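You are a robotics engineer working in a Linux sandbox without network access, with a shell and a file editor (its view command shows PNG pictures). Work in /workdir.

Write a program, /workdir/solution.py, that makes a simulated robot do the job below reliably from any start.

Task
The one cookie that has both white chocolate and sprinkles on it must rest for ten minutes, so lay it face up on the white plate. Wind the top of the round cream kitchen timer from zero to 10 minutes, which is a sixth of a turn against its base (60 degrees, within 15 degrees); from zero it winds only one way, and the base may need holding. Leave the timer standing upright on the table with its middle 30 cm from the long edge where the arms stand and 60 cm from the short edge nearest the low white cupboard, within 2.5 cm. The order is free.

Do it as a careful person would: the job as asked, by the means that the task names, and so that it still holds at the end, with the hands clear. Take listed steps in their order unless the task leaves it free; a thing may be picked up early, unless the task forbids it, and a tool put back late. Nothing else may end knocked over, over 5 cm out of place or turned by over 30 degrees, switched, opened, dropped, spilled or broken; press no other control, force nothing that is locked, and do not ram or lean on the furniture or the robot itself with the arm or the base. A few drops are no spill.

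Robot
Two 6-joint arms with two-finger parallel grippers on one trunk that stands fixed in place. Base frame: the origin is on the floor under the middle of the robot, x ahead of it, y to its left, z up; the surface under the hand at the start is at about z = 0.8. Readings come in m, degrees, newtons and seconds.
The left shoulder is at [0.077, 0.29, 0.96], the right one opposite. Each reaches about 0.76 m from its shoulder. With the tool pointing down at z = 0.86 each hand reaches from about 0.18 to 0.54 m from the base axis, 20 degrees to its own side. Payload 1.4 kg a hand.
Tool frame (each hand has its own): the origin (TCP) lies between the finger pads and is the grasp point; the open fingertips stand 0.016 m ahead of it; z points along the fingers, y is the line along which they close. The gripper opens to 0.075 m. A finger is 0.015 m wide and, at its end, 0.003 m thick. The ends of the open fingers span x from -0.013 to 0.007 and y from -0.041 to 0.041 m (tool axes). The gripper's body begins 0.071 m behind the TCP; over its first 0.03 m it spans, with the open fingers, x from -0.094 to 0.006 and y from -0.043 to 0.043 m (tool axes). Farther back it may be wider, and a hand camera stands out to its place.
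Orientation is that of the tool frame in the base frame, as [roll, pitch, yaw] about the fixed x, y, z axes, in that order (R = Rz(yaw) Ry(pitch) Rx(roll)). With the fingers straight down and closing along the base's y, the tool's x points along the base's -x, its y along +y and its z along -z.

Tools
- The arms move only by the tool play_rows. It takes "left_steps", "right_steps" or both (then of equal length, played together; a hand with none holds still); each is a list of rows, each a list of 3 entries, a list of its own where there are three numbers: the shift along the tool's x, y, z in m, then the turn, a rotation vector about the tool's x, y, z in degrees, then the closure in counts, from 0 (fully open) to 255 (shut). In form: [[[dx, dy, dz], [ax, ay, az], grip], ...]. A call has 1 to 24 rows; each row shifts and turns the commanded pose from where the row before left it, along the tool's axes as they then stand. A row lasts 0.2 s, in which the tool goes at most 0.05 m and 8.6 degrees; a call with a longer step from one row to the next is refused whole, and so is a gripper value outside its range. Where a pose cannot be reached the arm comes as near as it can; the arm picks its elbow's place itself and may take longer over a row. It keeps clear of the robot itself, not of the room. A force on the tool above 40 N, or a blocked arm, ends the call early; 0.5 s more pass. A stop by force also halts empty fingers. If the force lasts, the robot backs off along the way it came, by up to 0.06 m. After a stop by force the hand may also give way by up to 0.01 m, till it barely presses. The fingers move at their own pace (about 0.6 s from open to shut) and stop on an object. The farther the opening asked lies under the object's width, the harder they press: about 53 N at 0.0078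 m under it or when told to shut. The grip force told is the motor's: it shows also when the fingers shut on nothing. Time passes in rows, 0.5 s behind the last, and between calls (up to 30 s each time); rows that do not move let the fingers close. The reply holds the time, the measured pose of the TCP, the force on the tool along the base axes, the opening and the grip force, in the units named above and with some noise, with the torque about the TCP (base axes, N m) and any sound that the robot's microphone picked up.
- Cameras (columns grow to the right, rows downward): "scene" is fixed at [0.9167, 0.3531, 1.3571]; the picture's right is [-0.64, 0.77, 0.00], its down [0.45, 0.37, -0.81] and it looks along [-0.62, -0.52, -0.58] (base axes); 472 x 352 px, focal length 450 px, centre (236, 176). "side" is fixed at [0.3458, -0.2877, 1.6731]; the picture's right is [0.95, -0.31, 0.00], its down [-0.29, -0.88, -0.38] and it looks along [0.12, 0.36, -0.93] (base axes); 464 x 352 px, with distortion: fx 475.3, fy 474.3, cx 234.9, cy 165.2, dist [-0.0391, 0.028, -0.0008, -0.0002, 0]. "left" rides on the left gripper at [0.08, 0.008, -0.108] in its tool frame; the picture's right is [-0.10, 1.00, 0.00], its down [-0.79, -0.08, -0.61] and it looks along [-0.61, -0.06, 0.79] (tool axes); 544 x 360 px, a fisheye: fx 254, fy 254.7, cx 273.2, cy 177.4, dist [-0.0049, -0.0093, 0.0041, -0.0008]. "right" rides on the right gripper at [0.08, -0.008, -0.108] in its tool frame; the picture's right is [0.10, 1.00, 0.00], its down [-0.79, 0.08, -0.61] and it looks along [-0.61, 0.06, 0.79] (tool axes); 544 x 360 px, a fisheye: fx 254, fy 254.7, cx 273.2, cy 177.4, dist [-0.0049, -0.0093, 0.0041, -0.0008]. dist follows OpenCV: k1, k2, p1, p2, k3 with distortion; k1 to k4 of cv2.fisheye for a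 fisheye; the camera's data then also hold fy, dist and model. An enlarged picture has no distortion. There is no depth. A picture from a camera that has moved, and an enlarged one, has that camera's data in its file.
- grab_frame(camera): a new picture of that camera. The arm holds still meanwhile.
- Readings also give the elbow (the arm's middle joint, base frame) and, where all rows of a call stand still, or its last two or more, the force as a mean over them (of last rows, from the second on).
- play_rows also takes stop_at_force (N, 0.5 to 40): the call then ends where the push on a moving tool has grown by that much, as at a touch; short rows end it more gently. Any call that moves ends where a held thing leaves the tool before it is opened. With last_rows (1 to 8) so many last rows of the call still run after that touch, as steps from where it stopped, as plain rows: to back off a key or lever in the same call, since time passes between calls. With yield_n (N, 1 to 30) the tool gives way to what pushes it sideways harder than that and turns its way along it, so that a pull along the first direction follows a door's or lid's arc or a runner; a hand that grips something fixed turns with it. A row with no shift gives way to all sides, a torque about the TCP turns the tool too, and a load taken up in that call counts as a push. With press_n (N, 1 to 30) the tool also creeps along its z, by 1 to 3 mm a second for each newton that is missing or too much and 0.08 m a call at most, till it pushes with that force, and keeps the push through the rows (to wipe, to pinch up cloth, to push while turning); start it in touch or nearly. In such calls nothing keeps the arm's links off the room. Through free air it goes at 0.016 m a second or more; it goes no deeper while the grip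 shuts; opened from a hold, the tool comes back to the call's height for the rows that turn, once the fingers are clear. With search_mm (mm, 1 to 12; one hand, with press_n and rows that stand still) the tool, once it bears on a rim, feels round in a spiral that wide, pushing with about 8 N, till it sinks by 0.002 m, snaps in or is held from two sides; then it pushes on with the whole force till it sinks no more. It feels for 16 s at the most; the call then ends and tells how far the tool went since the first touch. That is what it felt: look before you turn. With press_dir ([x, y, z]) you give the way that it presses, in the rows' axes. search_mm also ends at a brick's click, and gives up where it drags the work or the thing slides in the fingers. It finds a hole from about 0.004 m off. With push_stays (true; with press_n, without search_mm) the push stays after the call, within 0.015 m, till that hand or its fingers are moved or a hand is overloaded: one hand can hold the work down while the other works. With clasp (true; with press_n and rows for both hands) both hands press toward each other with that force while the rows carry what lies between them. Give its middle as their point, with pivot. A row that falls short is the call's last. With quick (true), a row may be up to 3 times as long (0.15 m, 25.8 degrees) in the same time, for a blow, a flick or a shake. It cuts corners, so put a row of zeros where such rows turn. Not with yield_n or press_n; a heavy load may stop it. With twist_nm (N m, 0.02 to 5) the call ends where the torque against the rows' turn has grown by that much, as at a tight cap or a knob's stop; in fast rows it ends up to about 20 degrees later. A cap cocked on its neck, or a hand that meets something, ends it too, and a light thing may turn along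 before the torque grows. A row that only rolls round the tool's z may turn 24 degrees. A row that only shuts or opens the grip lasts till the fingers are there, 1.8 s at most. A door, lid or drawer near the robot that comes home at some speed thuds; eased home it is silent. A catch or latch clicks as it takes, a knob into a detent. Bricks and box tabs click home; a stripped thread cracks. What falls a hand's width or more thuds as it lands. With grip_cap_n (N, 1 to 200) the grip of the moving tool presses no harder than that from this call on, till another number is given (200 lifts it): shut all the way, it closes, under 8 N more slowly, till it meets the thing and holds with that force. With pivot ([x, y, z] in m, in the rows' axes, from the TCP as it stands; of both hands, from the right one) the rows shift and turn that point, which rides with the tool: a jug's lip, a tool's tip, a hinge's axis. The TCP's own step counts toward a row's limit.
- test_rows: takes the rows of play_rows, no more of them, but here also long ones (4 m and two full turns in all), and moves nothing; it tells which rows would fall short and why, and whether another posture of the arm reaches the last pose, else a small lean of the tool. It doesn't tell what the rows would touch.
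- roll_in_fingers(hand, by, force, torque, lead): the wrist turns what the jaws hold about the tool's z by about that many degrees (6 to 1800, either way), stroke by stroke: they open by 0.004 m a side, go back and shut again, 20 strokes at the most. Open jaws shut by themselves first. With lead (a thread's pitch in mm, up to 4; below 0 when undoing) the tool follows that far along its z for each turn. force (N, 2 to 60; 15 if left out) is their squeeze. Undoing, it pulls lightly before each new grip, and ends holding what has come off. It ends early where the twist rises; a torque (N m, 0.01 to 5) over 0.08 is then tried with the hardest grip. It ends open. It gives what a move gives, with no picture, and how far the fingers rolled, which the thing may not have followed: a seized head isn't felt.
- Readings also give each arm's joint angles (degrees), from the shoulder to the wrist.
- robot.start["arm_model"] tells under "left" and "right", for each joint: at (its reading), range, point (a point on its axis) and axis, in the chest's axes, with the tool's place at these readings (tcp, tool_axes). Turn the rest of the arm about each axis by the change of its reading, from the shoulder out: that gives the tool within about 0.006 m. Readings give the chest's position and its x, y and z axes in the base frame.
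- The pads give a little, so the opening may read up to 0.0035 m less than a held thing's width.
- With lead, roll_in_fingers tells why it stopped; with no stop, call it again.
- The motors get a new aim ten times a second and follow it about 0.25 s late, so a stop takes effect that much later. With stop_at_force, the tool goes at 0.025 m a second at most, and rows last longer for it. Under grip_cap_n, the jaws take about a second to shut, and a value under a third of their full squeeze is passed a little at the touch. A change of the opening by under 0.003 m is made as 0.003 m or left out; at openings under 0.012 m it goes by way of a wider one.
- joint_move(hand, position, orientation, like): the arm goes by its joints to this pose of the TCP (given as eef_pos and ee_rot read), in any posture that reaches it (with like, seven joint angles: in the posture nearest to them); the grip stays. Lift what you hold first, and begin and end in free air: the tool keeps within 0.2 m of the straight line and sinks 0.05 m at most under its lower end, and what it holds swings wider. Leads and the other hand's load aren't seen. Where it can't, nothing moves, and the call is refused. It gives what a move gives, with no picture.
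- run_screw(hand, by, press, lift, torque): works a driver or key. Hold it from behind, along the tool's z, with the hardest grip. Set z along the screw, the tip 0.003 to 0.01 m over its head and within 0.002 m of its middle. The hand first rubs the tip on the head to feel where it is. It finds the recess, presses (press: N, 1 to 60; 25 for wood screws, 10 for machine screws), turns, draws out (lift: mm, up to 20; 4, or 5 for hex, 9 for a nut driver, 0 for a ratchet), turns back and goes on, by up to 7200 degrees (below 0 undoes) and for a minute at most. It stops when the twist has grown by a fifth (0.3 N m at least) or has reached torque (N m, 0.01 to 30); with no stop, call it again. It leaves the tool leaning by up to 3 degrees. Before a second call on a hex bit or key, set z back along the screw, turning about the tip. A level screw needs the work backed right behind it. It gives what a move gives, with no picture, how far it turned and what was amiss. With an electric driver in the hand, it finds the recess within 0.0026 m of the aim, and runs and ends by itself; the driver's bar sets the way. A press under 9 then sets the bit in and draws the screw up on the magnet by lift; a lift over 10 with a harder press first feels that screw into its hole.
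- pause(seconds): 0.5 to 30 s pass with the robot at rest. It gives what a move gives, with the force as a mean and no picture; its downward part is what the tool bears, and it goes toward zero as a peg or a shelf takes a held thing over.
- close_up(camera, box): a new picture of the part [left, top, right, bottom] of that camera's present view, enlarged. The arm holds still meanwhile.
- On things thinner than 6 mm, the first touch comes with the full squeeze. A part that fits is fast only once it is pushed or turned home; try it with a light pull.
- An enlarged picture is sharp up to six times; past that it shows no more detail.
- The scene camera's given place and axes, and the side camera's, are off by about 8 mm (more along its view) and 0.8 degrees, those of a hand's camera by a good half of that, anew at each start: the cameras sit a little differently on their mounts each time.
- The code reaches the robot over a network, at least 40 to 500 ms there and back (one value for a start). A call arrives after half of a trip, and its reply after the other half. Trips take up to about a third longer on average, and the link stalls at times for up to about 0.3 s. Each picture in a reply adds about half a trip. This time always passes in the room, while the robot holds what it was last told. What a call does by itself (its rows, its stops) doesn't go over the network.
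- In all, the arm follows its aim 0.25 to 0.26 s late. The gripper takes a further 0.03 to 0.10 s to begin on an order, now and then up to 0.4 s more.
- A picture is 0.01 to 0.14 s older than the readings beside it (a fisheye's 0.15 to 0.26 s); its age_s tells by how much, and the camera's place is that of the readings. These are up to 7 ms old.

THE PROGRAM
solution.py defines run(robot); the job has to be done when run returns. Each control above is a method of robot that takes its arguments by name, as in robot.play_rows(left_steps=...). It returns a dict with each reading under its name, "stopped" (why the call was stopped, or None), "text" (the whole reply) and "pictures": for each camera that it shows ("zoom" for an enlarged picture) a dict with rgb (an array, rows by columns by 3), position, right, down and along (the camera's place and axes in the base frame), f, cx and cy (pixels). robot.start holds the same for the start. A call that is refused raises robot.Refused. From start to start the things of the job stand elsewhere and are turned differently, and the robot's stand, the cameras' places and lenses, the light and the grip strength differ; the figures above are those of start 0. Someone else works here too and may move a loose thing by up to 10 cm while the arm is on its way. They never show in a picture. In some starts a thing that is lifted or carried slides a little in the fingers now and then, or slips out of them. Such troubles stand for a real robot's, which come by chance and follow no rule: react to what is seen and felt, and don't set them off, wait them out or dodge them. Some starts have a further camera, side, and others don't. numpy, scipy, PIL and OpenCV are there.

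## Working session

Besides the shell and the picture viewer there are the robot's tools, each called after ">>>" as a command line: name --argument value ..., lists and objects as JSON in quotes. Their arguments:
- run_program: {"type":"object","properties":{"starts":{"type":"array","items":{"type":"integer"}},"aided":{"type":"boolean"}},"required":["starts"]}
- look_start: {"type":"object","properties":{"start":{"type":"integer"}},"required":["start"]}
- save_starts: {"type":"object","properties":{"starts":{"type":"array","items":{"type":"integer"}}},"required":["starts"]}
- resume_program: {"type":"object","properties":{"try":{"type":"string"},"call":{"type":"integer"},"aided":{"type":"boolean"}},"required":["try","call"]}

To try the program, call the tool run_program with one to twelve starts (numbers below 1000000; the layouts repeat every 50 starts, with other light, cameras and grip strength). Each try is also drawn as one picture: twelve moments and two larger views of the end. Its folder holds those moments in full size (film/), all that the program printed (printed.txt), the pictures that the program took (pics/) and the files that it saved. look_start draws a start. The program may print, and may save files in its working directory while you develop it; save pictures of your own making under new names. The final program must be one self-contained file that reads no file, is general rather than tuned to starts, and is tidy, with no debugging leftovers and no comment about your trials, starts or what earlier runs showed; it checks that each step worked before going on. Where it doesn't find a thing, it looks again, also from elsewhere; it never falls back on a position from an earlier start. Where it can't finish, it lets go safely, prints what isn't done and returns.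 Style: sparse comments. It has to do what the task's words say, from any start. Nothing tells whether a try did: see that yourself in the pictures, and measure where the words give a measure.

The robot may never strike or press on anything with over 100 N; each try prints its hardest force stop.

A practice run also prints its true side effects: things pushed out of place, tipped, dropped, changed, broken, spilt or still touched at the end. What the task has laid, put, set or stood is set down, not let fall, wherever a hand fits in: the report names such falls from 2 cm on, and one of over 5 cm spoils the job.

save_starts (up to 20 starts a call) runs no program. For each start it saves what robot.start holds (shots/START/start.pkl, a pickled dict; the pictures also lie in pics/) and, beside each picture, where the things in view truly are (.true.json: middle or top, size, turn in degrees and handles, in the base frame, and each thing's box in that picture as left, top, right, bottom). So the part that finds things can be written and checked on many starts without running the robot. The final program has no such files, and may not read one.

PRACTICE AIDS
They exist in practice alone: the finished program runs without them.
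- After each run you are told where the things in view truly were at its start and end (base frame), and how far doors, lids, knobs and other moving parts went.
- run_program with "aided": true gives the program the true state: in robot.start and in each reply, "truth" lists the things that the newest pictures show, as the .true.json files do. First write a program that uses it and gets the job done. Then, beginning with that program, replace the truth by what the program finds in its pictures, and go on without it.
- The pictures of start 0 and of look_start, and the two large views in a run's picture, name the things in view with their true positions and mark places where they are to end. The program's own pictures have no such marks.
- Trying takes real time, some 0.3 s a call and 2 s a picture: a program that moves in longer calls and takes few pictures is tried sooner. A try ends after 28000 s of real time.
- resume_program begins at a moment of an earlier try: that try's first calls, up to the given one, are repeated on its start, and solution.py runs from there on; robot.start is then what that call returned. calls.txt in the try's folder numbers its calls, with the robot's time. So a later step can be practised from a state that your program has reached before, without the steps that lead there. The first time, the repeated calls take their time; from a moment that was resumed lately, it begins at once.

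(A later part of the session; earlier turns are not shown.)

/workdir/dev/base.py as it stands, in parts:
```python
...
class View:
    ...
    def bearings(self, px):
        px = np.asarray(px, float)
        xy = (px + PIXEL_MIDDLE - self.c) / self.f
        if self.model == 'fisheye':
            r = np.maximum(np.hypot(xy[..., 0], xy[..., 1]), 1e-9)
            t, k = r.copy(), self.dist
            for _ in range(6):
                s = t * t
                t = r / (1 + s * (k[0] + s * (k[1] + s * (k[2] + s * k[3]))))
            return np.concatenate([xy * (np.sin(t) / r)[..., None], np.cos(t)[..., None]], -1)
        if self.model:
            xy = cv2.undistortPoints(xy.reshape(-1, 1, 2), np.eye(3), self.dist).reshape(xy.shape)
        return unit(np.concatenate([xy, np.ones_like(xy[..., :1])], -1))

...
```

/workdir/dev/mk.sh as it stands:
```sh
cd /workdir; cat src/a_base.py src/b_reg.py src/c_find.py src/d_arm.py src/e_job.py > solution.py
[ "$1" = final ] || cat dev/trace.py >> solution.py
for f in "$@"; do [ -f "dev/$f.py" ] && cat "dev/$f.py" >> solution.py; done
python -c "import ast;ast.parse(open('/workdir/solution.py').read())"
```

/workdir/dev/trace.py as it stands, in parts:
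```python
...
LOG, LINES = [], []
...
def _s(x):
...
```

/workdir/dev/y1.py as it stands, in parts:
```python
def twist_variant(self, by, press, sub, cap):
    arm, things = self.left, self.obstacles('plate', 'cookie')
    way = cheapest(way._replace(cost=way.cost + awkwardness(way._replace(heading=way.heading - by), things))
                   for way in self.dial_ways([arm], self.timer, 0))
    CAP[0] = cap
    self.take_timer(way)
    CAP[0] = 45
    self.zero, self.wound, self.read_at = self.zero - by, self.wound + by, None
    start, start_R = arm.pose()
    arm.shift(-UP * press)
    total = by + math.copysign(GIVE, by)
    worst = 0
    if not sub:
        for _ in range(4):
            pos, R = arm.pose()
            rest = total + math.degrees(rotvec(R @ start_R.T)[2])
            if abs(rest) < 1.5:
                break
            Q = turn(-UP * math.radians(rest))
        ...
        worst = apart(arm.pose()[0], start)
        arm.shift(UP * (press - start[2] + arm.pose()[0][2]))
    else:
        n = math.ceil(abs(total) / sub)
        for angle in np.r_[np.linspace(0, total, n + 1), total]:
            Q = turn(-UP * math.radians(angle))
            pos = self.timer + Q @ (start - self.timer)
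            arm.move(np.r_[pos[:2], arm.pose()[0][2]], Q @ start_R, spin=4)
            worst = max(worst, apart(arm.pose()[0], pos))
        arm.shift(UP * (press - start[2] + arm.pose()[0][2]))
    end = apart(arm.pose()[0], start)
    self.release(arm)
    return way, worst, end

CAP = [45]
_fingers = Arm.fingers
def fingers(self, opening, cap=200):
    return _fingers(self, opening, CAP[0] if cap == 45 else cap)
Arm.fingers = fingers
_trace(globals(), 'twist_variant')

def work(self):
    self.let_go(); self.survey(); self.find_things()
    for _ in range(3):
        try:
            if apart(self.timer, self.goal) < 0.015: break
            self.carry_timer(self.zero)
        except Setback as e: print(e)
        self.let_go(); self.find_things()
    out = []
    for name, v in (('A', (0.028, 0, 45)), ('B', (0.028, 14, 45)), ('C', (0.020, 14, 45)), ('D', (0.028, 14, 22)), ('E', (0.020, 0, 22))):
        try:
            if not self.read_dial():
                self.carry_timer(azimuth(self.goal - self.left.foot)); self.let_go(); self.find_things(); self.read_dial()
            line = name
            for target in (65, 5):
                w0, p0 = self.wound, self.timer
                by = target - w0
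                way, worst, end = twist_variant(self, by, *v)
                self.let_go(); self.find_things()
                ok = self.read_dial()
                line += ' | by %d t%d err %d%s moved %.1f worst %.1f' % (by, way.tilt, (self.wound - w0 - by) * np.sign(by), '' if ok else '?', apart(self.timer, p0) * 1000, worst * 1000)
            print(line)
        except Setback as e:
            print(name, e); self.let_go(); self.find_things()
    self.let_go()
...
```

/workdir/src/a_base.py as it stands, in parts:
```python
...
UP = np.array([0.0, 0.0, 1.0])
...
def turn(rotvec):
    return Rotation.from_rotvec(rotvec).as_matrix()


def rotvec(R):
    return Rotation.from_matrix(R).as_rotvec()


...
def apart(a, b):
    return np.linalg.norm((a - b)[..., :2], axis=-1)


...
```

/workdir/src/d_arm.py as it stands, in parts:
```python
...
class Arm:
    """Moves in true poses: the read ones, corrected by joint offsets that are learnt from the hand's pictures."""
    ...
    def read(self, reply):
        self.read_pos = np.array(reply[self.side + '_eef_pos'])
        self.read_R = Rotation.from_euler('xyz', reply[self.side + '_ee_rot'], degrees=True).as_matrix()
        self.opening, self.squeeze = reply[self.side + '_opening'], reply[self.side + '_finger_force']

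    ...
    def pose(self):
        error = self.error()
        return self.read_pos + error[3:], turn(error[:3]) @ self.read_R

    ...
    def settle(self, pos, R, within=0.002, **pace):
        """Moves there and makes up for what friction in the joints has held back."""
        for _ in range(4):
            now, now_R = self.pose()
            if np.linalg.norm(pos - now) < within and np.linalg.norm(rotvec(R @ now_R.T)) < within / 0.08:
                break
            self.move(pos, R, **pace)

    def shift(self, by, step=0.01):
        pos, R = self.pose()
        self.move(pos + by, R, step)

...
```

>>> run_program --starts '[27,28,29,30,31,32]'

```text
start 27: the program ran to its end; ended at 939 s after 495 calls; force stops 0; side effects: none; picture: runs/046_start27/film.png
truly, at the start (base frame, m): sprinkled dipped cookie middle [0.397, -0.145, 0.804], turned 102.0 degrees; side plate middle [0.696, -0.158, 0.81], turned 1.0 degrees; dial middle [0.605, -0.019, 0.848], turned to 0.0 degrees (shut 0.0, open 355.0); kitchen timer middle [0.605, -0.019, 0.817], turned -81.0 degrees; pine work table top [0.82, 0.3, 0.8], turned -90.0 degrees; bent silver twist tie middle [0.477, -0.337, 0.801]; gold twist tie middle [0.63, -0.286, 0.801]; pink twist tie middle [0.63, -0.307, 0.801]
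truly, at the end (base frame, m): sprinkled dipped cookie middle [0.397, -0.145, 0.804], turned 102.0 degrees; side plate middle [0.696, -0.158, 0.81], turned 1.0 degrees; dial middle [0.578, 0.08, 0.848], turned to 1.4 degrees (shut 0.0, open 355.0); kitchen timer middle [0.578, 0.08, 0.817], turned 133.0 degrees; pine work table top [0.82, 0.3, 0.8], turned -90.0 degrees; bent silver twist tie middle [0.477, -0.337, 0.801]
truly, parts that move: dial turns from 0 (shut) to 355 (open) degrees: 0 at the start, 0 to 59.6 on the way, 1.4 at the end
the timer is no longer where it was
the right arm was stopped: stopped in row 3 (right hand): the held thing left the tool; the commanded pose is now the measured one
the right arm was stopped: stopped in row 1 (right hand): the held thing left the tool; the commanded pose is now the measured one
A | by 64 t54 err -13 moved 4.5 worst 10.7 | by -47 t50 err -5 moved 8.6 worst 14.3
B | by 56 t54 err -60 moved 11.8 worst 7.8 | by 0 t46 err 0 moved 12.4 worst 8.6
C | by 64 t50 err -46 moved 10.3 worst 6.1 | by -14 t42 err 3 moved 9.1 worst 5.7
D | by 64 t46 err -10 moved 11.2 worst 7.6 | by -50 t42 err 4 moved 19.8 worst 8.8
E | by 65 t38 err -33 moved 9.5 worst 8.7 | by -27 t34 err 3 moved 4.4 worst 12.2
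Done.

start 28: the program ran to its end; ended at 769 s after 433 calls; force stops 0; side effects: none; picture: runs/046_start28/film.png
truly, at the start (base frame, m): sprinkled dipped cookie middle [0.403, 0.0, 0.804], turned -17.0 degrees; side plate middle [0.632, -0.102, 0.81], turned -79.0 degrees; dial middle [0.486, -0.016, 0.848], turned to 0.0 degrees (shut 0.0, open 355.0); kitchen timer middle [0.486, -0.016, 0.817], turned 174.0 degrees; pine work table top [0.77, 0.35, 0.8], turned -90.0 degrees; bent silver twist tie middle [0.427, -0.287, 0.801]; gold twist tie middle [0.58, -0.236, 0.801]; pink twist tie middle [0.58, -0.257, 0.801]; cream gift card middle [0.58, -0.325, 0.8], turned -4.0 degrees; small steel spoon middle [0.656, 0.224, 0.805], turned -102.0 degrees; small glass bowl of sprinkles middle [0.613, 0.377, 0.815], turned -90.0 degrees; pen middle [0.6, -0.4, 0.805], turned -2.0 degrees; near right dipped cookie middle [0.665, 0.31, 0.804], turned -90.0 degrees
truly, at the end (base frame, m): sprinkled dipped cookie middle [0.403, 0.0, 0.804], turned -17.0 degrees; side plate middle [0.632, -0.102, 0.81], turned -79.0 degrees; dial middle [0.409, 0.21, 0.848], turned to 19.8 degrees (shut 0.0, open 355.0); kitchen timer middle [0.409, 0.21, 0.817], turned -129.0 degrees; pine work table top [0.77, 0.35, 0.8], turned -90.0 degrees; bent silver twist tie middle [0.427, -0.287, 0.801]; cream gift card middle [0.58, -0.325, 0.8], turned -4.0 degrees; small glass bowl of sprinkles middle [0.613, 0.377, 0.815], turned -90.0 degrees; pen middle [0.6, -0.4, 0.805], turned -2.0 degrees; pink twist tie middle [0.58, -0.257, 0.801]; gold twist tie middle [0.58, -0.236, 0.801]; stirring spoon middle [0.525, 0.68, 0.807], turned -82.0 degrees
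truly, parts that move: dial turns from 0 (shut) to 355 (open) degrees: 0 at the start, 0 to 93.1 on the way, 19.8 at the end
A | by 65 t22 err -15 moved 3.8 worst 9.8 | by -45 t22 err -6 moved 3.5 worst 9.2
B | by 54 t22 err -8 moved 27.1 worst 5.8 | by -52 t22 err 4 moved 27.0 worst 6.6
C | by 64 t22 err -6 moved 20.7 worst 5.4 | by -54 t22 err 4 moved 9.2 worst 3.9
D | by 64 t22 err 24 moved 30.6 worst 8.0 | by -84 t22 err 4 moved 20.8 worst 4.4
E | by 64 t22 err -22 moved 6.5 worst 18.9 | by -38 t22 err -15 moved 6.5 worst 19.1
Done.

start 29: the program ran to its end; ended at 666 s after 448 calls; force stops 0; side effects: none; picture: runs/046_start29/film.png
truly, at the start (base frame, m): sprinkled dipped cookie middle [0.407, 0.068, 0.804], turned 143.0 degrees; side plate middle [0.61, -0.059, 0.81], turned 85.0 degrees; dial middle [0.68, 0.107, 0.848], turned to 0.0 degrees (shut 0.0, open 355.0); kitchen timer middle [0.68, 0.107, 0.817], turned 26.0 degrees; pine work table top [0.77, 0.4, 0.8], turned -90.0 degrees; bent silver twist tie middle [0.427, -0.237, 0.801]; gold twist tie middle [0.58, -0.186, 0.801]; small steel spoon middle [0.656, 0.274, 0.805], turned -102.0 degrees; pink twist tie middle [0.58, -0.207, 0.801]; small glass bowl of sprinkles middle [0.613, 0.427, 0.815], turned -90.0 degrees; near right dipped cookie middle [0.665, 0.36, 0.804], turned -90.0 degrees; cream gift card middle [0.58, -0.275, 0.8], turned -4.0 degrees; sheet of baking paper middle [0.67, 0.394, 0.8], its own corners [[0.527, 0.473, 0.8], [0.528, 0.314, 0.8], [0.813, 0.315, 0.8], [0.812, 0.474, 0.8]], 100% lying open
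truly, at the end (base frame, m): sprinkled dipped cookie middle [0.407, 0.068, 0.804], turned 143.0 degrees; side plate middle [0.61, -0.059, 0.81], turned 85.0 degrees; dial middle [0.421, 0.242, 0.848], turned to 10.9 degrees (shut 0.0, open 355.0); kitchen timer middle [0.421, 0.242, 0.817], turned -84.0 degrees; pine work table top [0.77, 0.4, 0.8], turned -90.0 degrees; bent silver twist tie middle [0.427, -0.237, 0.801]; cream gift card middle [0.58, -0.275, 0.8], turned -4.0 degrees; pen middle [0.6, -0.35, 0.805], turned -2.0 degrees; small glass bowl of sprinkles middle [0.613, 0.427, 0.815], turned -90.0 degrees; pink twist tie middle [0.58, -0.207, 0.801]
truly, parts that move: dial turns from 0 (shut) to 355 (open) degrees: 0 at the start, 0 to 61.7 on the way, 10.9 at the end
the timer is no longer where it was
A | by 65 t22 err -19 moved 3.5 worst 10.6 | by -41 t22 err -4 moved 5.9 worst 4.9
B | by 57 t22 err -11 moved 24.8 worst 5.2 | by -49 t22 err 4 moved 15.7 worst 3.9
C | by 64 t22 err -6 moved 23.3 worst 5.0 | by -54 t22 err 4 moved 13.3 worst 4.4
D | by 64 t22 err -16 moved 33.4 worst 9.0 | by -44 t22 err 3 moved 17.1 worst 6.3
E | by 63 t22 err -24 moved 5.2 worst 18.5 | by -36 t22 err -6 moved 12.7 worst 20.8
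Done.

start 30: the program ran to its end; ended at 695 s after 421 calls; force stops 0; side effects: none; picture: runs/046_start30/film.png
truly, at the start (base frame, m): sprinkled dipped cookie middle [0.42, -0.071, 0.804], turned 32.0 degrees; side plate middle [0.579, -0.065, 0.81], turned 76.0 degrees; dial middle [0.436, 0.1, 0.848], turned to 0.0 degrees (shut 0.0, open 355.0); kitchen timer middle [0.436, 0.1, 0.817], turned 138.0 degrees; pine work table top [0.72, 0.4, 0.8], turned -90.0 degrees; bent silver twist tie middle [0.377, -0.237, 0.801]; gold twist tie middle [0.53, -0.186, 0.801]; pink twist tie middle [0.53, -0.206, 0.801]; cream gift card middle [0.53, -0.275, 0.8], turned -4.0 degrees; pen middle [0.55, -0.35, 0.805], turned -2.0 degrees; small steel spoon middle [0.606, 0.274, 0.805], turned -102.0 degrees; small glass bowl of sprinkles middle [0.563, 0.427, 0.815], turned -90.0 degrees; near right dipped cookie middle [0.615, 0.36, 0.804], turned -90.0 degrees; sheet of baking paper middle [0.62, 0.394, 0.8], its own corners [[0.477, 0.474, 0.8], [0.478, 0.315, 0.8], [0.763, 0.315, 0.8], [0.762, 0.474, 0.8]], 100% lying open
truly, at the end (base frame, m): sprinkled dipped cookie middle [0.42, -0.071, 0.804], turned 32.0 degrees; side plate middle [0.579, -0.065, 0.81], turned 76.0 degrees; dial middle [0.397, 0.243, 0.848], turned to 17.5 degrees (shut 0.0, open 355.0); kitchen timer middle [0.397, 0.243, 0.817], turned -154.0 degrees; pine work table top [0.72, 0.4, 0.8], turned -90.0 degrees; bent silver twist tie middle [0.377, -0.237, 0.801]; pen middle [0.55, -0.35, 0.805], turned -2.0 degrees; small glass bowl of sprinkles middle [0.563, 0.427, 0.815], turned -90.0 degrees; cream gift card middle [0.53, -0.275, 0.8], turned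 -4.0 degrees; pink twist tie middle [0.53, -0.206, 0.801]; gold twist tie middle [0.53, -0.186, 0.801]; near right dipped cookie middle [0.615, 0.36, 0.804], turned -90.0 degrees; small steel spoon middle [0.606, 0.274, 0.805], turned -102.0 degrees; sheet of baking paper middle [0.62, 0.394, 0.8], its own corners [[0.477, 0.474, 0.8], [0.478, 0.315, 0.8], [0.763, 0.315, 0.8], [0.762, 0.474, 0.8]], 100% lying open; stirring spoon middle [0.475, 0.73, 0.807], turned -82.0 degrees
truly, parts that move: dial turns from 0 (shut) to 355 (open) degrees: 0 at the start, 0 to 67.1 on the way, 17.5 at the end
A | by 64 t22 err -4 moved 5.5 worst 10.3 | by -56 t22 err 4 moved 1.8 worst 5.9
B | by 64 t22 err 0 moved 25.3 worst 6.5 | by -60 t22 err 2 moved 25.5 worst 7.7
C | by 62 t22 err -4 moved 11.2 worst 4.7 | by -56 t22 err 4 moved 5.6 worst 3.4
D | by 64 t22 err -7 moved 23.2 worst 5.8 | by -53 t22 err 5 moved 8.0 worst 2.2
E | by 65 t22 err -19 moved 4.6 worst 19.4 | by -41 t22 err -13 moved 8.0 worst 16.5
Done.

start 31: the program ran to its end; ended at 650 s after 423 calls; force stops 0; side effects: none; picture: runs/046_start31/film.png
truly, at the start (base frame, m): sprinkled dipped cookie middle [0.413, -0.058, 0.804], turned -124.0 degrees; side plate middle [0.582, -0.076, 0.81], turned -178.0 degrees; dial middle [0.439, 0.031, 0.848], turned to 0.0 degrees (shut 0.0, open 355.0); kitchen timer middle [0.439, 0.031, 0.817], turned 170.0 degrees; pine work table top [0.72, 0.35, 0.8], turned -90.0 degrees; bent silver twist tie middle [0.377, -0.287, 0.801]; pen middle [0.55, -0.4, 0.805], turned -2.0 degrees; cream gift card middle [0.53, -0.325, 0.8], turned -4.0 degrees; small steel spoon middle [0.606, 0.224, 0.805], turned -102.0 degrees; pink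 twist tie middle [0.53, -0.257, 0.801]; gold twist tie middle [0.53, -0.236, 0.801]; small glass bowl of sprinkles middle [0.563, 0.377, 0.815], turned -90.0 degrees; near right dipped cookie middle [0.615, 0.31, 0.804], turned -90.0 degrees; sheet of baking paper middle [0.62, 0.344, 0.8], its own corners [[0.477, 0.423, 0.8], [0.478, 0.264, 0.8], [0.763, 0.265, 0.8], [0.762, 0.424, 0.8]], 100% lying open
truly, at the end (base frame, m): sprinkled dipped cookie middle [0.413, -0.058, 0.804], turned -124.0 degrees; side plate middle [0.582, -0.076, 0.81], turned -178.0 degrees; dial middle [0.385, 0.204, 0.848], turned to 18.5 degrees (shut 0.0, open 355.0); kitchen timer middle [0.385, 0.204, 0.817], turned -144.0 degrees; pine work table top [0.72, 0.35, 0.8], turned -90.0 degrees; bent silver twist tie middle [0.377, -0.287, 0.801]; cream gift card middle [0.53, -0.325, 0.8], turned -4.0 degrees; pen middle [0.55, -0.4, 0.805], turned -2.0 degrees; small glass bowl of sprinkles middle [0.563, 0.377, 0.815], turned -90.0 degrees; pink twist tie middle [0.53, -0.257, 0.801]; gold twist tie middle [0.53, -0.236, 0.801]; stirring spoon middle [0.475, 0.68, 0.807], turned -82.0 degrees; near right dipped cookie middle [0.615, 0.31, 0.804], turned -90.0 degrees; sheet of baking paper middle [0.62, 0.344, 0.8], its own corners [[0.477, 0.423, 0.8], [0.478, 0.264, 0.8], [0.763, 0.265, 0.8], [0.762, 0.424, 0.8]], 100% lying open
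truly, parts that move: dial turns from 0 (shut) to 355 (open) degrees: 0 at the start, 0 to 73.6 on the way, 18.5 at the end
A | by 65 t22 err -3 moved 1.5 worst 7.3 | by -57 t22 err 5 moved 1.5 worst 4.6
B | by 65 t22 err -3 moved 22.6 worst 5.0 | by -57 t22 err 4 moved 20.0 worst 4.1
C | by 64 t22 err -3 moved 7.5 worst 2.7 | by -57 t22 err 4 moved 8.2 worst 3.2
D | by 64 t22 err -2 moved 39.2 worst 9.1 | by -58 t22 err 5 moved 8.7 worst 2.7
E | by 65 t22 err 2 moved 0.8 worst 4.9 | by -62 t22 err -15 moved 5.6 worst 14.7
Done.

start 32: the program ran to its end; ended at 660 s after 423 calls; force stops 0; side effects: none; picture: runs/046_start32/film.png
truly, at the start (base frame, m): sprinkled dipped cookie middle [0.365, -0.072, 0.804], turned 39.0 degrees; side plate middle [0.639, -0.064, 0.81], turned -99.0 degrees; dial middle [0.526, 0.095, 0.848], turned to 0.0 degrees (shut 0.0, open 355.0); kitchen timer middle [0.526, 0.095, 0.817], turned 13.0 degrees; pine work table top [0.77, 0.35, 0.8], turned -90.0 degrees; bent silver twist tie middle [0.427, -0.287, 0.801]; gold twist tie middle [0.58, -0.236, 0.801]; pink twist tie middle [0.58, -0.257, 0.801]; cream gift card middle [0.58, -0.325, 0.8], turned -4.0 degrees; small steel spoon middle [0.656, 0.224, 0.805], turned -102.0 degrees; small glass bowl of sprinkles middle [0.613, 0.377, 0.815], turned -90.0 degrees; pen middle [0.6, -0.4, 0.805], turned -2.0 degrees; near right dipped cookie middle [0.665, 0.31, 0.804], turned -90.0 degrees
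truly, at the end (base frame, m): sprinkled dipped cookie middle [0.365, -0.072, 0.804], turned 39.0 degrees; side plate middle [0.639, -0.064, 0.81], turned -99.0 degrees; dial middle [0.385, 0.21, 0.848], turned to 1.0 degrees (shut 0.0, open 355.0); kitchen timer middle [0.385, 0.21, 0.817], turned -73.0 degrees; pine work table top [0.77, 0.35, 0.8], turned -90.0 degrees; bent silver twist tie middle [0.427, -0.287, 0.801]; cream gift card middle [0.58, -0.325, 0.8], turned -4.0 degrees; pen middle [0.6, -0.4, 0.805], turned -2.0 degrees; pink twist tie middle [0.58, -0.257, 0.801]; small glass bowl of sprinkles middle [0.613, 0.377, 0.815], turned -90.0 degrees; gold twist tie middle [0.58, -0.236, 0.801]
truly, parts that move: dial turns from 0 (shut) to 355 (open) degrees: 0 at the start, 0 to 73.3 on the way, 1 at the end
A | by 65 t22 err -17 moved 3.4 worst 9.7 | by -43 t22 err -5 moved 4.8 worst 8.9
B | by 55 t22 err -1 moved 34.4 worst 5.9 | by -59 t22 err 4 moved 13.8 worst 4.8
C | by 64 t22 err -3 moved 18.0 worst 4.9 | by -57 t22 err 4 moved 11.4 worst 4.1
D | by 65 t22 err 3 moved 37.3 worst 10.0 | by -63 t22 err 3 moved 39.1 worst 10.8
E | by 63 t22 err -25 moved 4.0 worst 17.9 | by -35 t22 err 3 moved 5.1 worst 15.0
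Done.
```

```bash
cd /workdir && python - <<'EOF'
import re
s=open('dev/y1.py').read()
s=s.replace("""    start, start_R = arm.pose()
    arm.shift(-UP * press)""","""    start, start_R = arm.pose()
    LEAD[:] = 0
    arm.shift(-UP * press)""")
s=s.replace("""            worst = max(worst, apart(arm.pose()[0], pos))
        arm.shift(UP * (press - start[2] + arm.pose()[0][2]))""","""            worst = max(worst, apart(arm.pose()[0], pos))
        now, R = arm.pose()
        LINES.append('lead %s %s' % (np.degrees(LEAD[:3]).round(1), _s(LEAD[3:])))
        arm.move(now - LEAD[3:], turn(-LEAD[:3]) @ R, 0.01, 3)
        eased = apart(arm.pose()[0], pos)
        arm.settle(pos, Q @ start_R, within=0.003)
        worst = '%.1f/%.1f' % (worst * 1000, eased * 1000)""")
s=s.replace("CAP = [45]","""CAP = [45]
LEAD = np.zeros(6)
_move = Arm.move
def move(self, pos, R, *a, **k):
    _move(self, pos, R, *a, **k)
    now, now_R = self.pose()
    LEAD[:] += np.r_[rotvec(R @ now_R.T), pos - now]
Arm.move = move""")
s=s.replace("(('A', (0.028, 0, 45)), ('B', (0.028, 14, 45)), ('C', (0.020, 14, 45)), ('D', (0.028, 14, 22)), ('E', (0.020, 0, 22)))",
"(('F', (0.020, 14, 45)), ('G', (0.028, 14, 45)), ('H', (0.020, 23, 45)), ('I', (0.015, 14, 45)))")
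s=s.replace("moved %.1f worst %.1f'","moved %.1f worst %s'").replace("apart(self.timer, p0) * 1000, worst * 1000)","apart(self.timer, p0) * 1000, worst)")
s=s.replace("for _ in range(3):\n        try:\n            if apart","for _ in range(6):\n        try:\n            if apart")
open('dev/y2.py','w').write(s)
EOF
sh dev/mk.sh y2
```

```text
(no output)
```

>>> run_program --starts '[27,29,33,34,35,36]'

```text
start 27: the program ran to its end; ended at 792 s after 429 calls; force stops 0; side effects: none; picture: runs/047_start27/film.png
truly, at the start (base frame, m): sprinkled dipped cookie middle [0.397, -0.145, 0.804], turned 102.0 degrees; side plate middle [0.696, -0.158, 0.81], turned 1.0 degrees; dial middle [0.605, -0.019, 0.848], turned to 0.0 degrees (shut 0.0, open 355.0); kitchen timer middle [0.605, -0.019, 0.817], turned -81.0 degrees; pine work table top [0.82, 0.3, 0.8], turned -90.0 degrees; bent silver twist tie middle [0.477, -0.337, 0.801]; gold twist tie middle [0.63, -0.286, 0.801]; pink twist tie middle [0.63, -0.307, 0.801]
truly, at the end (base frame, m): sprinkled dipped cookie middle [0.397, -0.145, 0.804], turned 102.0 degrees; side plate middle [0.696, -0.158, 0.81], turned 1.0 degrees; dial middle [0.589, 0.127, 0.848], turned to 12.2 degrees (shut 0.0, open 355.0); kitchen timer middle [0.589, 0.127, 0.817], turned -89.0 degrees; pine work table top [0.82, 0.3, 0.8], turned -90.0 degrees; bent silver twist tie middle [0.477, -0.337, 0.801]
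truly, parts that move: dial turns from 0 (shut) to 355 (open) degrees: 0 at the start, 0 to 73.5 on the way, 12.2 at the end
the timer is no longer where it was
F | by 65 t34 err -20 moved 4.6 worst 5.6/1.4 | by -40 t30 err 4 moved 3.9 worst 3.9/3.3
G | by 64 t34 err 3 moved 3.6 worst 9.7/8.8 | by -63 t34 err 4 moved 1.2 worst 9.5/5.4
H | by 64 t34 err -25 moved 5.4 worst 3.8/3.7 | by -35 t34 err -8 moved 2.1 worst 5.9/1.4
I | by 53 t34 err -20 moved 1.9 worst 4.1/2.2 | by -40 t34 err -8 moved 0.7 worst 6.0/0.9
Done.

start 29: the program ran to its end; ended at 580 s after 397 calls; force stops 0; side effects: none; picture: runs/047_start29/film.png
truly, at the start (base frame, m): sprinkled dipped cookie middle [0.407, 0.068, 0.804], turned 143.0 degrees; side plate middle [0.61, -0.059, 0.81], turned 85.0 degrees; dial middle [0.68, 0.107, 0.848], turned to 0.0 degrees (shut 0.0, open 355.0); kitchen timer middle [0.68, 0.107, 0.817], turned 26.0 degrees; pine work table top [0.77, 0.4, 0.8], turned -90.0 degrees; bent silver twist tie middle [0.427, -0.237, 0.801]; gold twist tie middle [0.58, -0.186, 0.801]; small steel spoon middle [0.656, 0.274, 0.805], turned -102.0 degrees; pink twist tie middle [0.58, -0.207, 0.801]; small glass bowl of sprinkles middle [0.613, 0.427, 0.815], turned -90.0 degrees; near right dipped cookie middle [0.665, 0.36, 0.804], turned -90.0 degrees; cream gift card middle [0.58, -0.275, 0.8], turned -4.0 degrees; sheet of baking paper middle [0.67, 0.394, 0.8], its own corners [[0.527, 0.473, 0.8], [0.528, 0.314, 0.8], [0.813, 0.315, 0.8], [0.812, 0.474, 0.8]], 100% lying open
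truly, at the end (base frame, m): sprinkled dipped cookie middle [0.407, 0.068, 0.804], turned 143.0 degrees; side plate middle [0.61, -0.059, 0.81], turned 85.0 degrees; dial middle [0.537, 0.225, 0.848], turned to 0.8 degrees (shut 0.0, open 355.0); kitchen timer middle [0.537, 0.225, 0.817], turned -52.0 degrees; pine work table top [0.77, 0.4, 0.8], turned -90.0 degrees; bent silver twist tie middle [0.427, -0.237, 0.801]; cream gift card middle [0.58, -0.275, 0.8], turned -4.0 degrees; pen middle [0.6, -0.35, 0.805], turned -2.0 degrees; small glass bowl of sprinkles middle [0.613, 0.427, 0.815], turned -90.0 degrees; pink twist tie middle [0.58, -0.207, 0.801]
truly, parts that move: dial turns from 0 (shut) to 355 (open) degrees: 0 at the start, 0 to 61.4 on the way, 0.8 at the end
F | by 65 t22 err -8 moved 1.3 worst 6.0/3.7 | by -52 t22 err 3 moved 3.9 worst 3.1/2.9
G | by 64 t22 err -7 moved 6.5 worst 5.8/6.5 | by -53 t22 err 5 moved 3.4 worst 2.4/2.3
H | by 65 t22 err -11 moved 3.3 worst 7.4/7.1 | by -49 t22 err 1 moved 3.2 worst 2.7/3.0
I | by 62 t22 err -11 moved 3.4 worst 2.7/2.5 | by -49 t22 err 4 moved 2.8 worst 1.3/1.8
Done.

start 33: the program ran to its end; ended at 697 s after 426 calls; force stops 0; side effects: none; picture: runs/047_start33/film.png
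truly, at the start (base frame, m): sprinkled dipped cookie middle [0.353, -0.083, 0.804], turned -52.0 degrees; side plate middle [0.607, -0.074, 0.81], turned -165.0 degrees; dial middle [0.555, 0.085, 0.848], turned to 0.0 degrees (shut 0.0, open 355.0); kitchen timer middle [0.555, 0.085, 0.817], turned 63.0 degrees; pine work table top [0.77, 0.4, 0.8], turned -90.0 degrees; bent silver twist tie middle [0.427, -0.237, 0.801]; gold twist tie middle [0.58, -0.186, 0.801]; pink twist tie middle [0.58, -0.207, 0.801]; cream gift card middle [0.58, -0.275, 0.8], turned -4.0 degrees; small steel spoon middle [0.656, 0.274, 0.805], turned -102.0 degrees; small glass bowl of sprinkles middle [0.613, 0.427, 0.815], turned -90.0 degrees; pen middle [0.6, -0.35, 0.805], turned -2.0 degrees; near right dipped cookie middle [0.665, 0.36, 0.804], turned -90.0 degrees; sheet of baking paper middle [0.67, 0.394, 0.8], its own corners [[0.527, 0.473, 0.8], [0.528, 0.314, 0.8], [0.813, 0.315, 0.8], [0.812, 0.474, 0.8]], 100% lying open
truly, at the end (base frame, m): sprinkled dipped cookie middle [0.353, -0.083, 0.804], turned -52.0 degrees; side plate middle [0.607, -0.074, 0.81], turned -165.0 degrees; dial middle [0.545, 0.218, 0.848], turned to 2.0 degrees (shut 0.0, open 355.0); kitchen timer middle [0.545, 0.218, 0.817], turned -21.0 degrees; pine work table top [0.77, 0.4, 0.8], turned -90.0 degrees; bent silver twist tie middle [0.427, -0.237, 0.801]; cream gift card middle [0.58, -0.275, 0.8], turned -4.0 degrees; pen middle [0.6, -0.35, 0.805], turned -2.0 degrees; small glass bowl of sprinkles middle [0.613, 0.427, 0.815], turned -90.0 degrees; pink twist tie middle [0.58, -0.207, 0.801]
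truly, parts that move: dial turns from 0 (shut) to 355 (open) degrees: 0 at the start, 0 to 71.6 on the way, 2 at the end
the timer is no longer where it was
F | by 65 t22 err -5 moved 2.3 worst 4.9/6.5 | by -55 t22 err 5 moved 2.0 worst 4.3/5.2
G | by 65 t22 err 3 moved 3.1 worst 9.2/4.8 | by -63 t22 err 4 moved 2.6 worst 6.9/4.5
H | by 64 t22 err -8 moved 1.8 worst 6.9/6.9 | by -52 t22 err 4 moved 1.0 worst 3.8/4.3
I | by 63 t22 err -7 moved 3.3 worst 3.8/3.8 | by -53 t22 err 2 moved 1.3 worst 3.5/2.3
Done.

start 34: the program ran to its end; ended at 820 s after 434 calls; force stops 0; side effects: none; picture: runs/047_start34/film.png
truly, at the start (base frame, m): sprinkled dipped cookie middle [0.449, -0.095, 0.804], turned 75.0 degrees; side plate middle [0.644, -0.111, 0.81], turned 98.0 degrees; dial middle [0.659, 0.091, 0.848], turned to 0.0 degrees (shut 0.0, open 355.0); kitchen timer middle [0.659, 0.091, 0.817], turned 34.0 degrees; pine work table top [0.77, 0.35, 0.8], turned -90.0 degrees; bent silver twist tie middle [0.427, -0.287, 0.801]; pen middle [0.6, -0.4, 0.805], turned -2.0 degrees; cream gift card middle [0.58, -0.325, 0.8], turned -4.0 degrees; pink twist tie middle [0.58, -0.256, 0.801]; gold twist tie middle [0.58, -0.236, 0.801]; small steel spoon middle [0.656, 0.224, 0.805], turned -102.0 degrees; small glass bowl of sprinkles middle [0.613, 0.377, 0.815], turned -90.0 degrees
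truly, at the end (base frame, m): sprinkled dipped cookie middle [0.449, -0.095, 0.804], turned 75.0 degrees; side plate middle [0.644, -0.111, 0.81], turned 98.0 degrees; dial middle [0.542, 0.175, 0.848], turned to 7.6 degrees (shut 0.0, open 355.0); kitchen timer middle [0.542, 0.175, 0.817], turned -71.0 degrees; pine work table top [0.77, 0.35, 0.8], turned -90.0 degrees; bent silver twist tie middle [0.427, -0.287, 0.801]; cream gift card middle [0.58, -0.325, 0.8], turned -4.0 degrees; pen middle [0.6, -0.4, 0.805], turned -2.0 degrees; pink twist tie middle [0.58, -0.256, 0.801]; small glass bowl of sprinkles middle [0.613, 0.377, 0.815], turned -90.0 degrees; gold twist tie middle [0.58, -0.236, 0.801]
truly, parts that move: dial turns from 0 (shut) to 355 (open) degrees: 0 at the start, 0 to 59.7 on the way, 7.6 at the end
the timer is no longer where it was
F | by 64 t22 err -14 moved 2.1 worst 4.7/4.8 | by -46 t22 err 4 moved 3.6 worst 3.0/4.1
G | by 63 t22 err -11 moved 3.5 worst 5.6/7.3 | by -49 t22 err 4 moved 2.3 worst 4.8/5.6
H | by 64 t22 err -9 moved 2.8 worst 5.1/6.2 | by -51 t22 err 2 moved 1.6 worst 4.4/3.0
I | by 62 t22 err -44 moved 4.9 worst 4.2/2.3 | by -16 t22 err -4 moved 1.4 worst 2.5/1.4
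Done.

start 35: the program ran to its end; ended at 656 s after 446 calls; force stops 0; side effects: none; picture: runs/047_start35/film.png
truly, at the start (base frame, m): sprinkled dipped cookie middle [0.396, -0.161, 0.804], turned 112.0 degrees; side plate middle [0.557, -0.13, 0.81], turned 75.0 degrees; dial middle [0.436, 0.063, 0.848], turned to 0.0 degrees (shut 0.0, open 355.0); kitchen timer middle [0.436, 0.063, 0.817], turned 157.0 degrees; pine work table top [0.72, 0.3, 0.8], turned -90.0 degrees; bent silver twist tie middle [0.377, -0.337, 0.801]; gold twist tie middle [0.53, -0.286, 0.801]; pink twist tie middle [0.53, -0.307, 0.801]; cream gift card middle [0.53, -0.375, 0.8], turned -4.0 degrees; small steel spoon middle [0.606, 0.174, 0.805], turned -102.0 degrees; pen middle [0.55, -0.45, 0.805], turned -2.0 degrees; small glass bowl of sprinkles middle [0.563, 0.327, 0.815], turned -90.0 degrees; near right dipped cookie middle [0.615, 0.26, 0.804], turned -90.0 degrees; sheet of baking paper middle [0.62, 0.294, 0.8], its own corners [[0.477, 0.373, 0.8], [0.478, 0.214, 0.8], [0.763, 0.215, 0.8], [0.762, 0.374, 0.8]], 100% lying open; far right dipped cookie middle [0.68, 0.251, 0.804], turned -90.0 degrees; pink gift card middle [0.72, -0.355, 0.8], turned -86.0 degrees
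truly, at the end (base frame, m): sprinkled dipped cookie middle [0.396, -0.161, 0.804], turned 112.0 degrees; side plate middle [0.557, -0.13, 0.81], turned 75.0 degrees; dial middle [0.492, 0.113, 0.848], turned to 3.4 degrees (shut 0.0, open 355.0); kitchen timer middle [0.492, 0.113, 0.817], turned -136.0 degrees; pine work table top [0.72, 0.3, 0.8], turned -90.0 degrees; bent silver twist tie middle [0.377, -0.337, 0.801]; cream gift card middle [0.53, -0.375, 0.8], turned -4.0 degrees; pink twist tie middle [0.53, -0.307, 0.801]; gold twist tie middle [0.53, -0.286, 0.801]; small glass bowl of sprinkles middle [0.563, 0.327, 0.815], turned -90.0 degrees; pen middle [0.55, -0.45, 0.805], turned -2.0 degrees; stirring spoon middle [0.475, 0.63, 0.807], turned -82.0 degrees; sheet of baking paper middle [0.62, 0.294, 0.8], its own corners [[0.477, 0.373, 0.8], [0.478, 0.214, 0.8], [0.763, 0.215, 0.8], [0.762, 0.374, 0.8]], 100% lying open; near right dipped cookie middle [0.615, 0.26, 0.804], turned -90.0 degrees
truly, parts that move: dial turns from 0 (shut) to 355 (open) degrees: 0 at the start, 0 to 62.7 on the way, 3.4 at the end
the left arm was stopped: stopped in row 4 (left hand): the held thing left the tool; the commanded pose is now the measured one
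the timer is no longer where it was
F | by 64 t22 err -7 moved 3.3 worst 6.0/6.7 | by -53 t22 err -11 moved 2.2 worst 4.6/0.6
G | by 50 t22 err -9 moved 0.7 worst 6.2/6.4 | by -51 t22 err -1 moved 0.2 worst 6.4/8.0
H | by 60 t22 err -11 moved 2.1 worst 6.2/6.9 | by -49 t22 err 4 moved 3.6 worst 5.3/6.7
I | by 64 t22 err -6 moved 2.5 worst 3.8/4.4 | by -54 t22 err 1 moved 0.5 worst 3.8/1.6
Done.

start 36: the program ran to its end; ended at 639 s after 389 calls; force stops 0; side effects: none; picture: runs/047_start36/film.png
truly, at the start (base frame, m): sprinkled dipped cookie middle [0.315, -0.122, 0.804], turned 103.0 degrees; side plate middle [0.61, -0.062, 0.81], turned -96.0 degrees; dial middle [0.439, 0.013, 0.848], turned to 0.0 degrees (shut 0.0, open 355.0); kitchen timer middle [0.439, 0.013, 0.817], turned -130.0 degrees; pine work table top [0.72, 0.35, 0.8], turned -90.0 degrees; bent silver twist tie middle [0.377, -0.287, 0.801]; gold twist tie middle [0.53, -0.236, 0.801]; pink twist tie middle [0.53, -0.257, 0.801]; cream gift card middle [0.53, -0.325, 0.8], turned -4.0 degrees; pen middle [0.55, -0.4, 0.805], turned -2.0 degrees; small steel spoon middle [0.606, 0.224, 0.805], turned -102.0 degrees
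truly, at the end (base frame, m): sprinkled dipped cookie middle [0.315, -0.122, 0.804], turned 103.0 degrees; side plate middle [0.61, -0.062, 0.81], turned -96.0 degrees; dial middle [0.473, 0.167, 0.848], turned to 1.7 degrees (shut 0.0, open 355.0); kitchen timer middle [0.473, 0.167, 0.817], turned -93.0 degrees; pine work table top [0.72, 0.35, 0.8], turned -90.0 degrees; bent silver twist tie middle [0.377, -0.287, 0.801]; cream gift card middle [0.53, -0.325, 0.8], turned -4.0 degrees; pen middle [0.55, -0.4, 0.805], turned -2.0 degrees; small glass bowl of sprinkles middle [0.563, 0.377, 0.815], turned -90.0 degrees; pink twist tie middle [0.53, -0.257, 0.801]; gold twist tie middle [0.53, -0.236, 0.801]; stirring spoon middle [0.475, 0.68, 0.807], turned -82.0 degrees; near right dipped cookie middle [0.615, 0.31, 0.804], turned -90.0 degrees; sheet of baking paper middle [0.62, 0.344, 0.8], its own corners [[0.477, 0.423, 0.8], [0.478, 0.264, 0.8], [0.763, 0.265, 0.8], [0.762, 0.424, 0.8]], 100% lying open; small steel spoon middle [0.606, 0.224, 0.805], turned -102.0 degrees
truly, parts that move: dial turns from 0 (shut) to 355 (open) degrees: 0 at the start, 0 to 75 on the way, 1.7 at the end
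F | by 64 t22 err -4 moved 2.2 worst 4.7/5.2 | by -56 t22 err 4 moved 1.1 worst 4.5/5.2
G | by 64 t22 err 6 moved 3.5 worst 5.7/7.1 | by -66 t22 err 4 moved 4.3 worst 6.5/7.2
H | by 64 t22 err -6 moved 1.3 worst 5.4/6.0 | by -54 t22 err -1 moved 1.5 worst 6.8/8.6
I | by 60 t22 err -10 moved 1.2 worst 3.4/3.7 | by -50 t22 err 2 moved 2.1 worst 2.1/1.2
Done.
```

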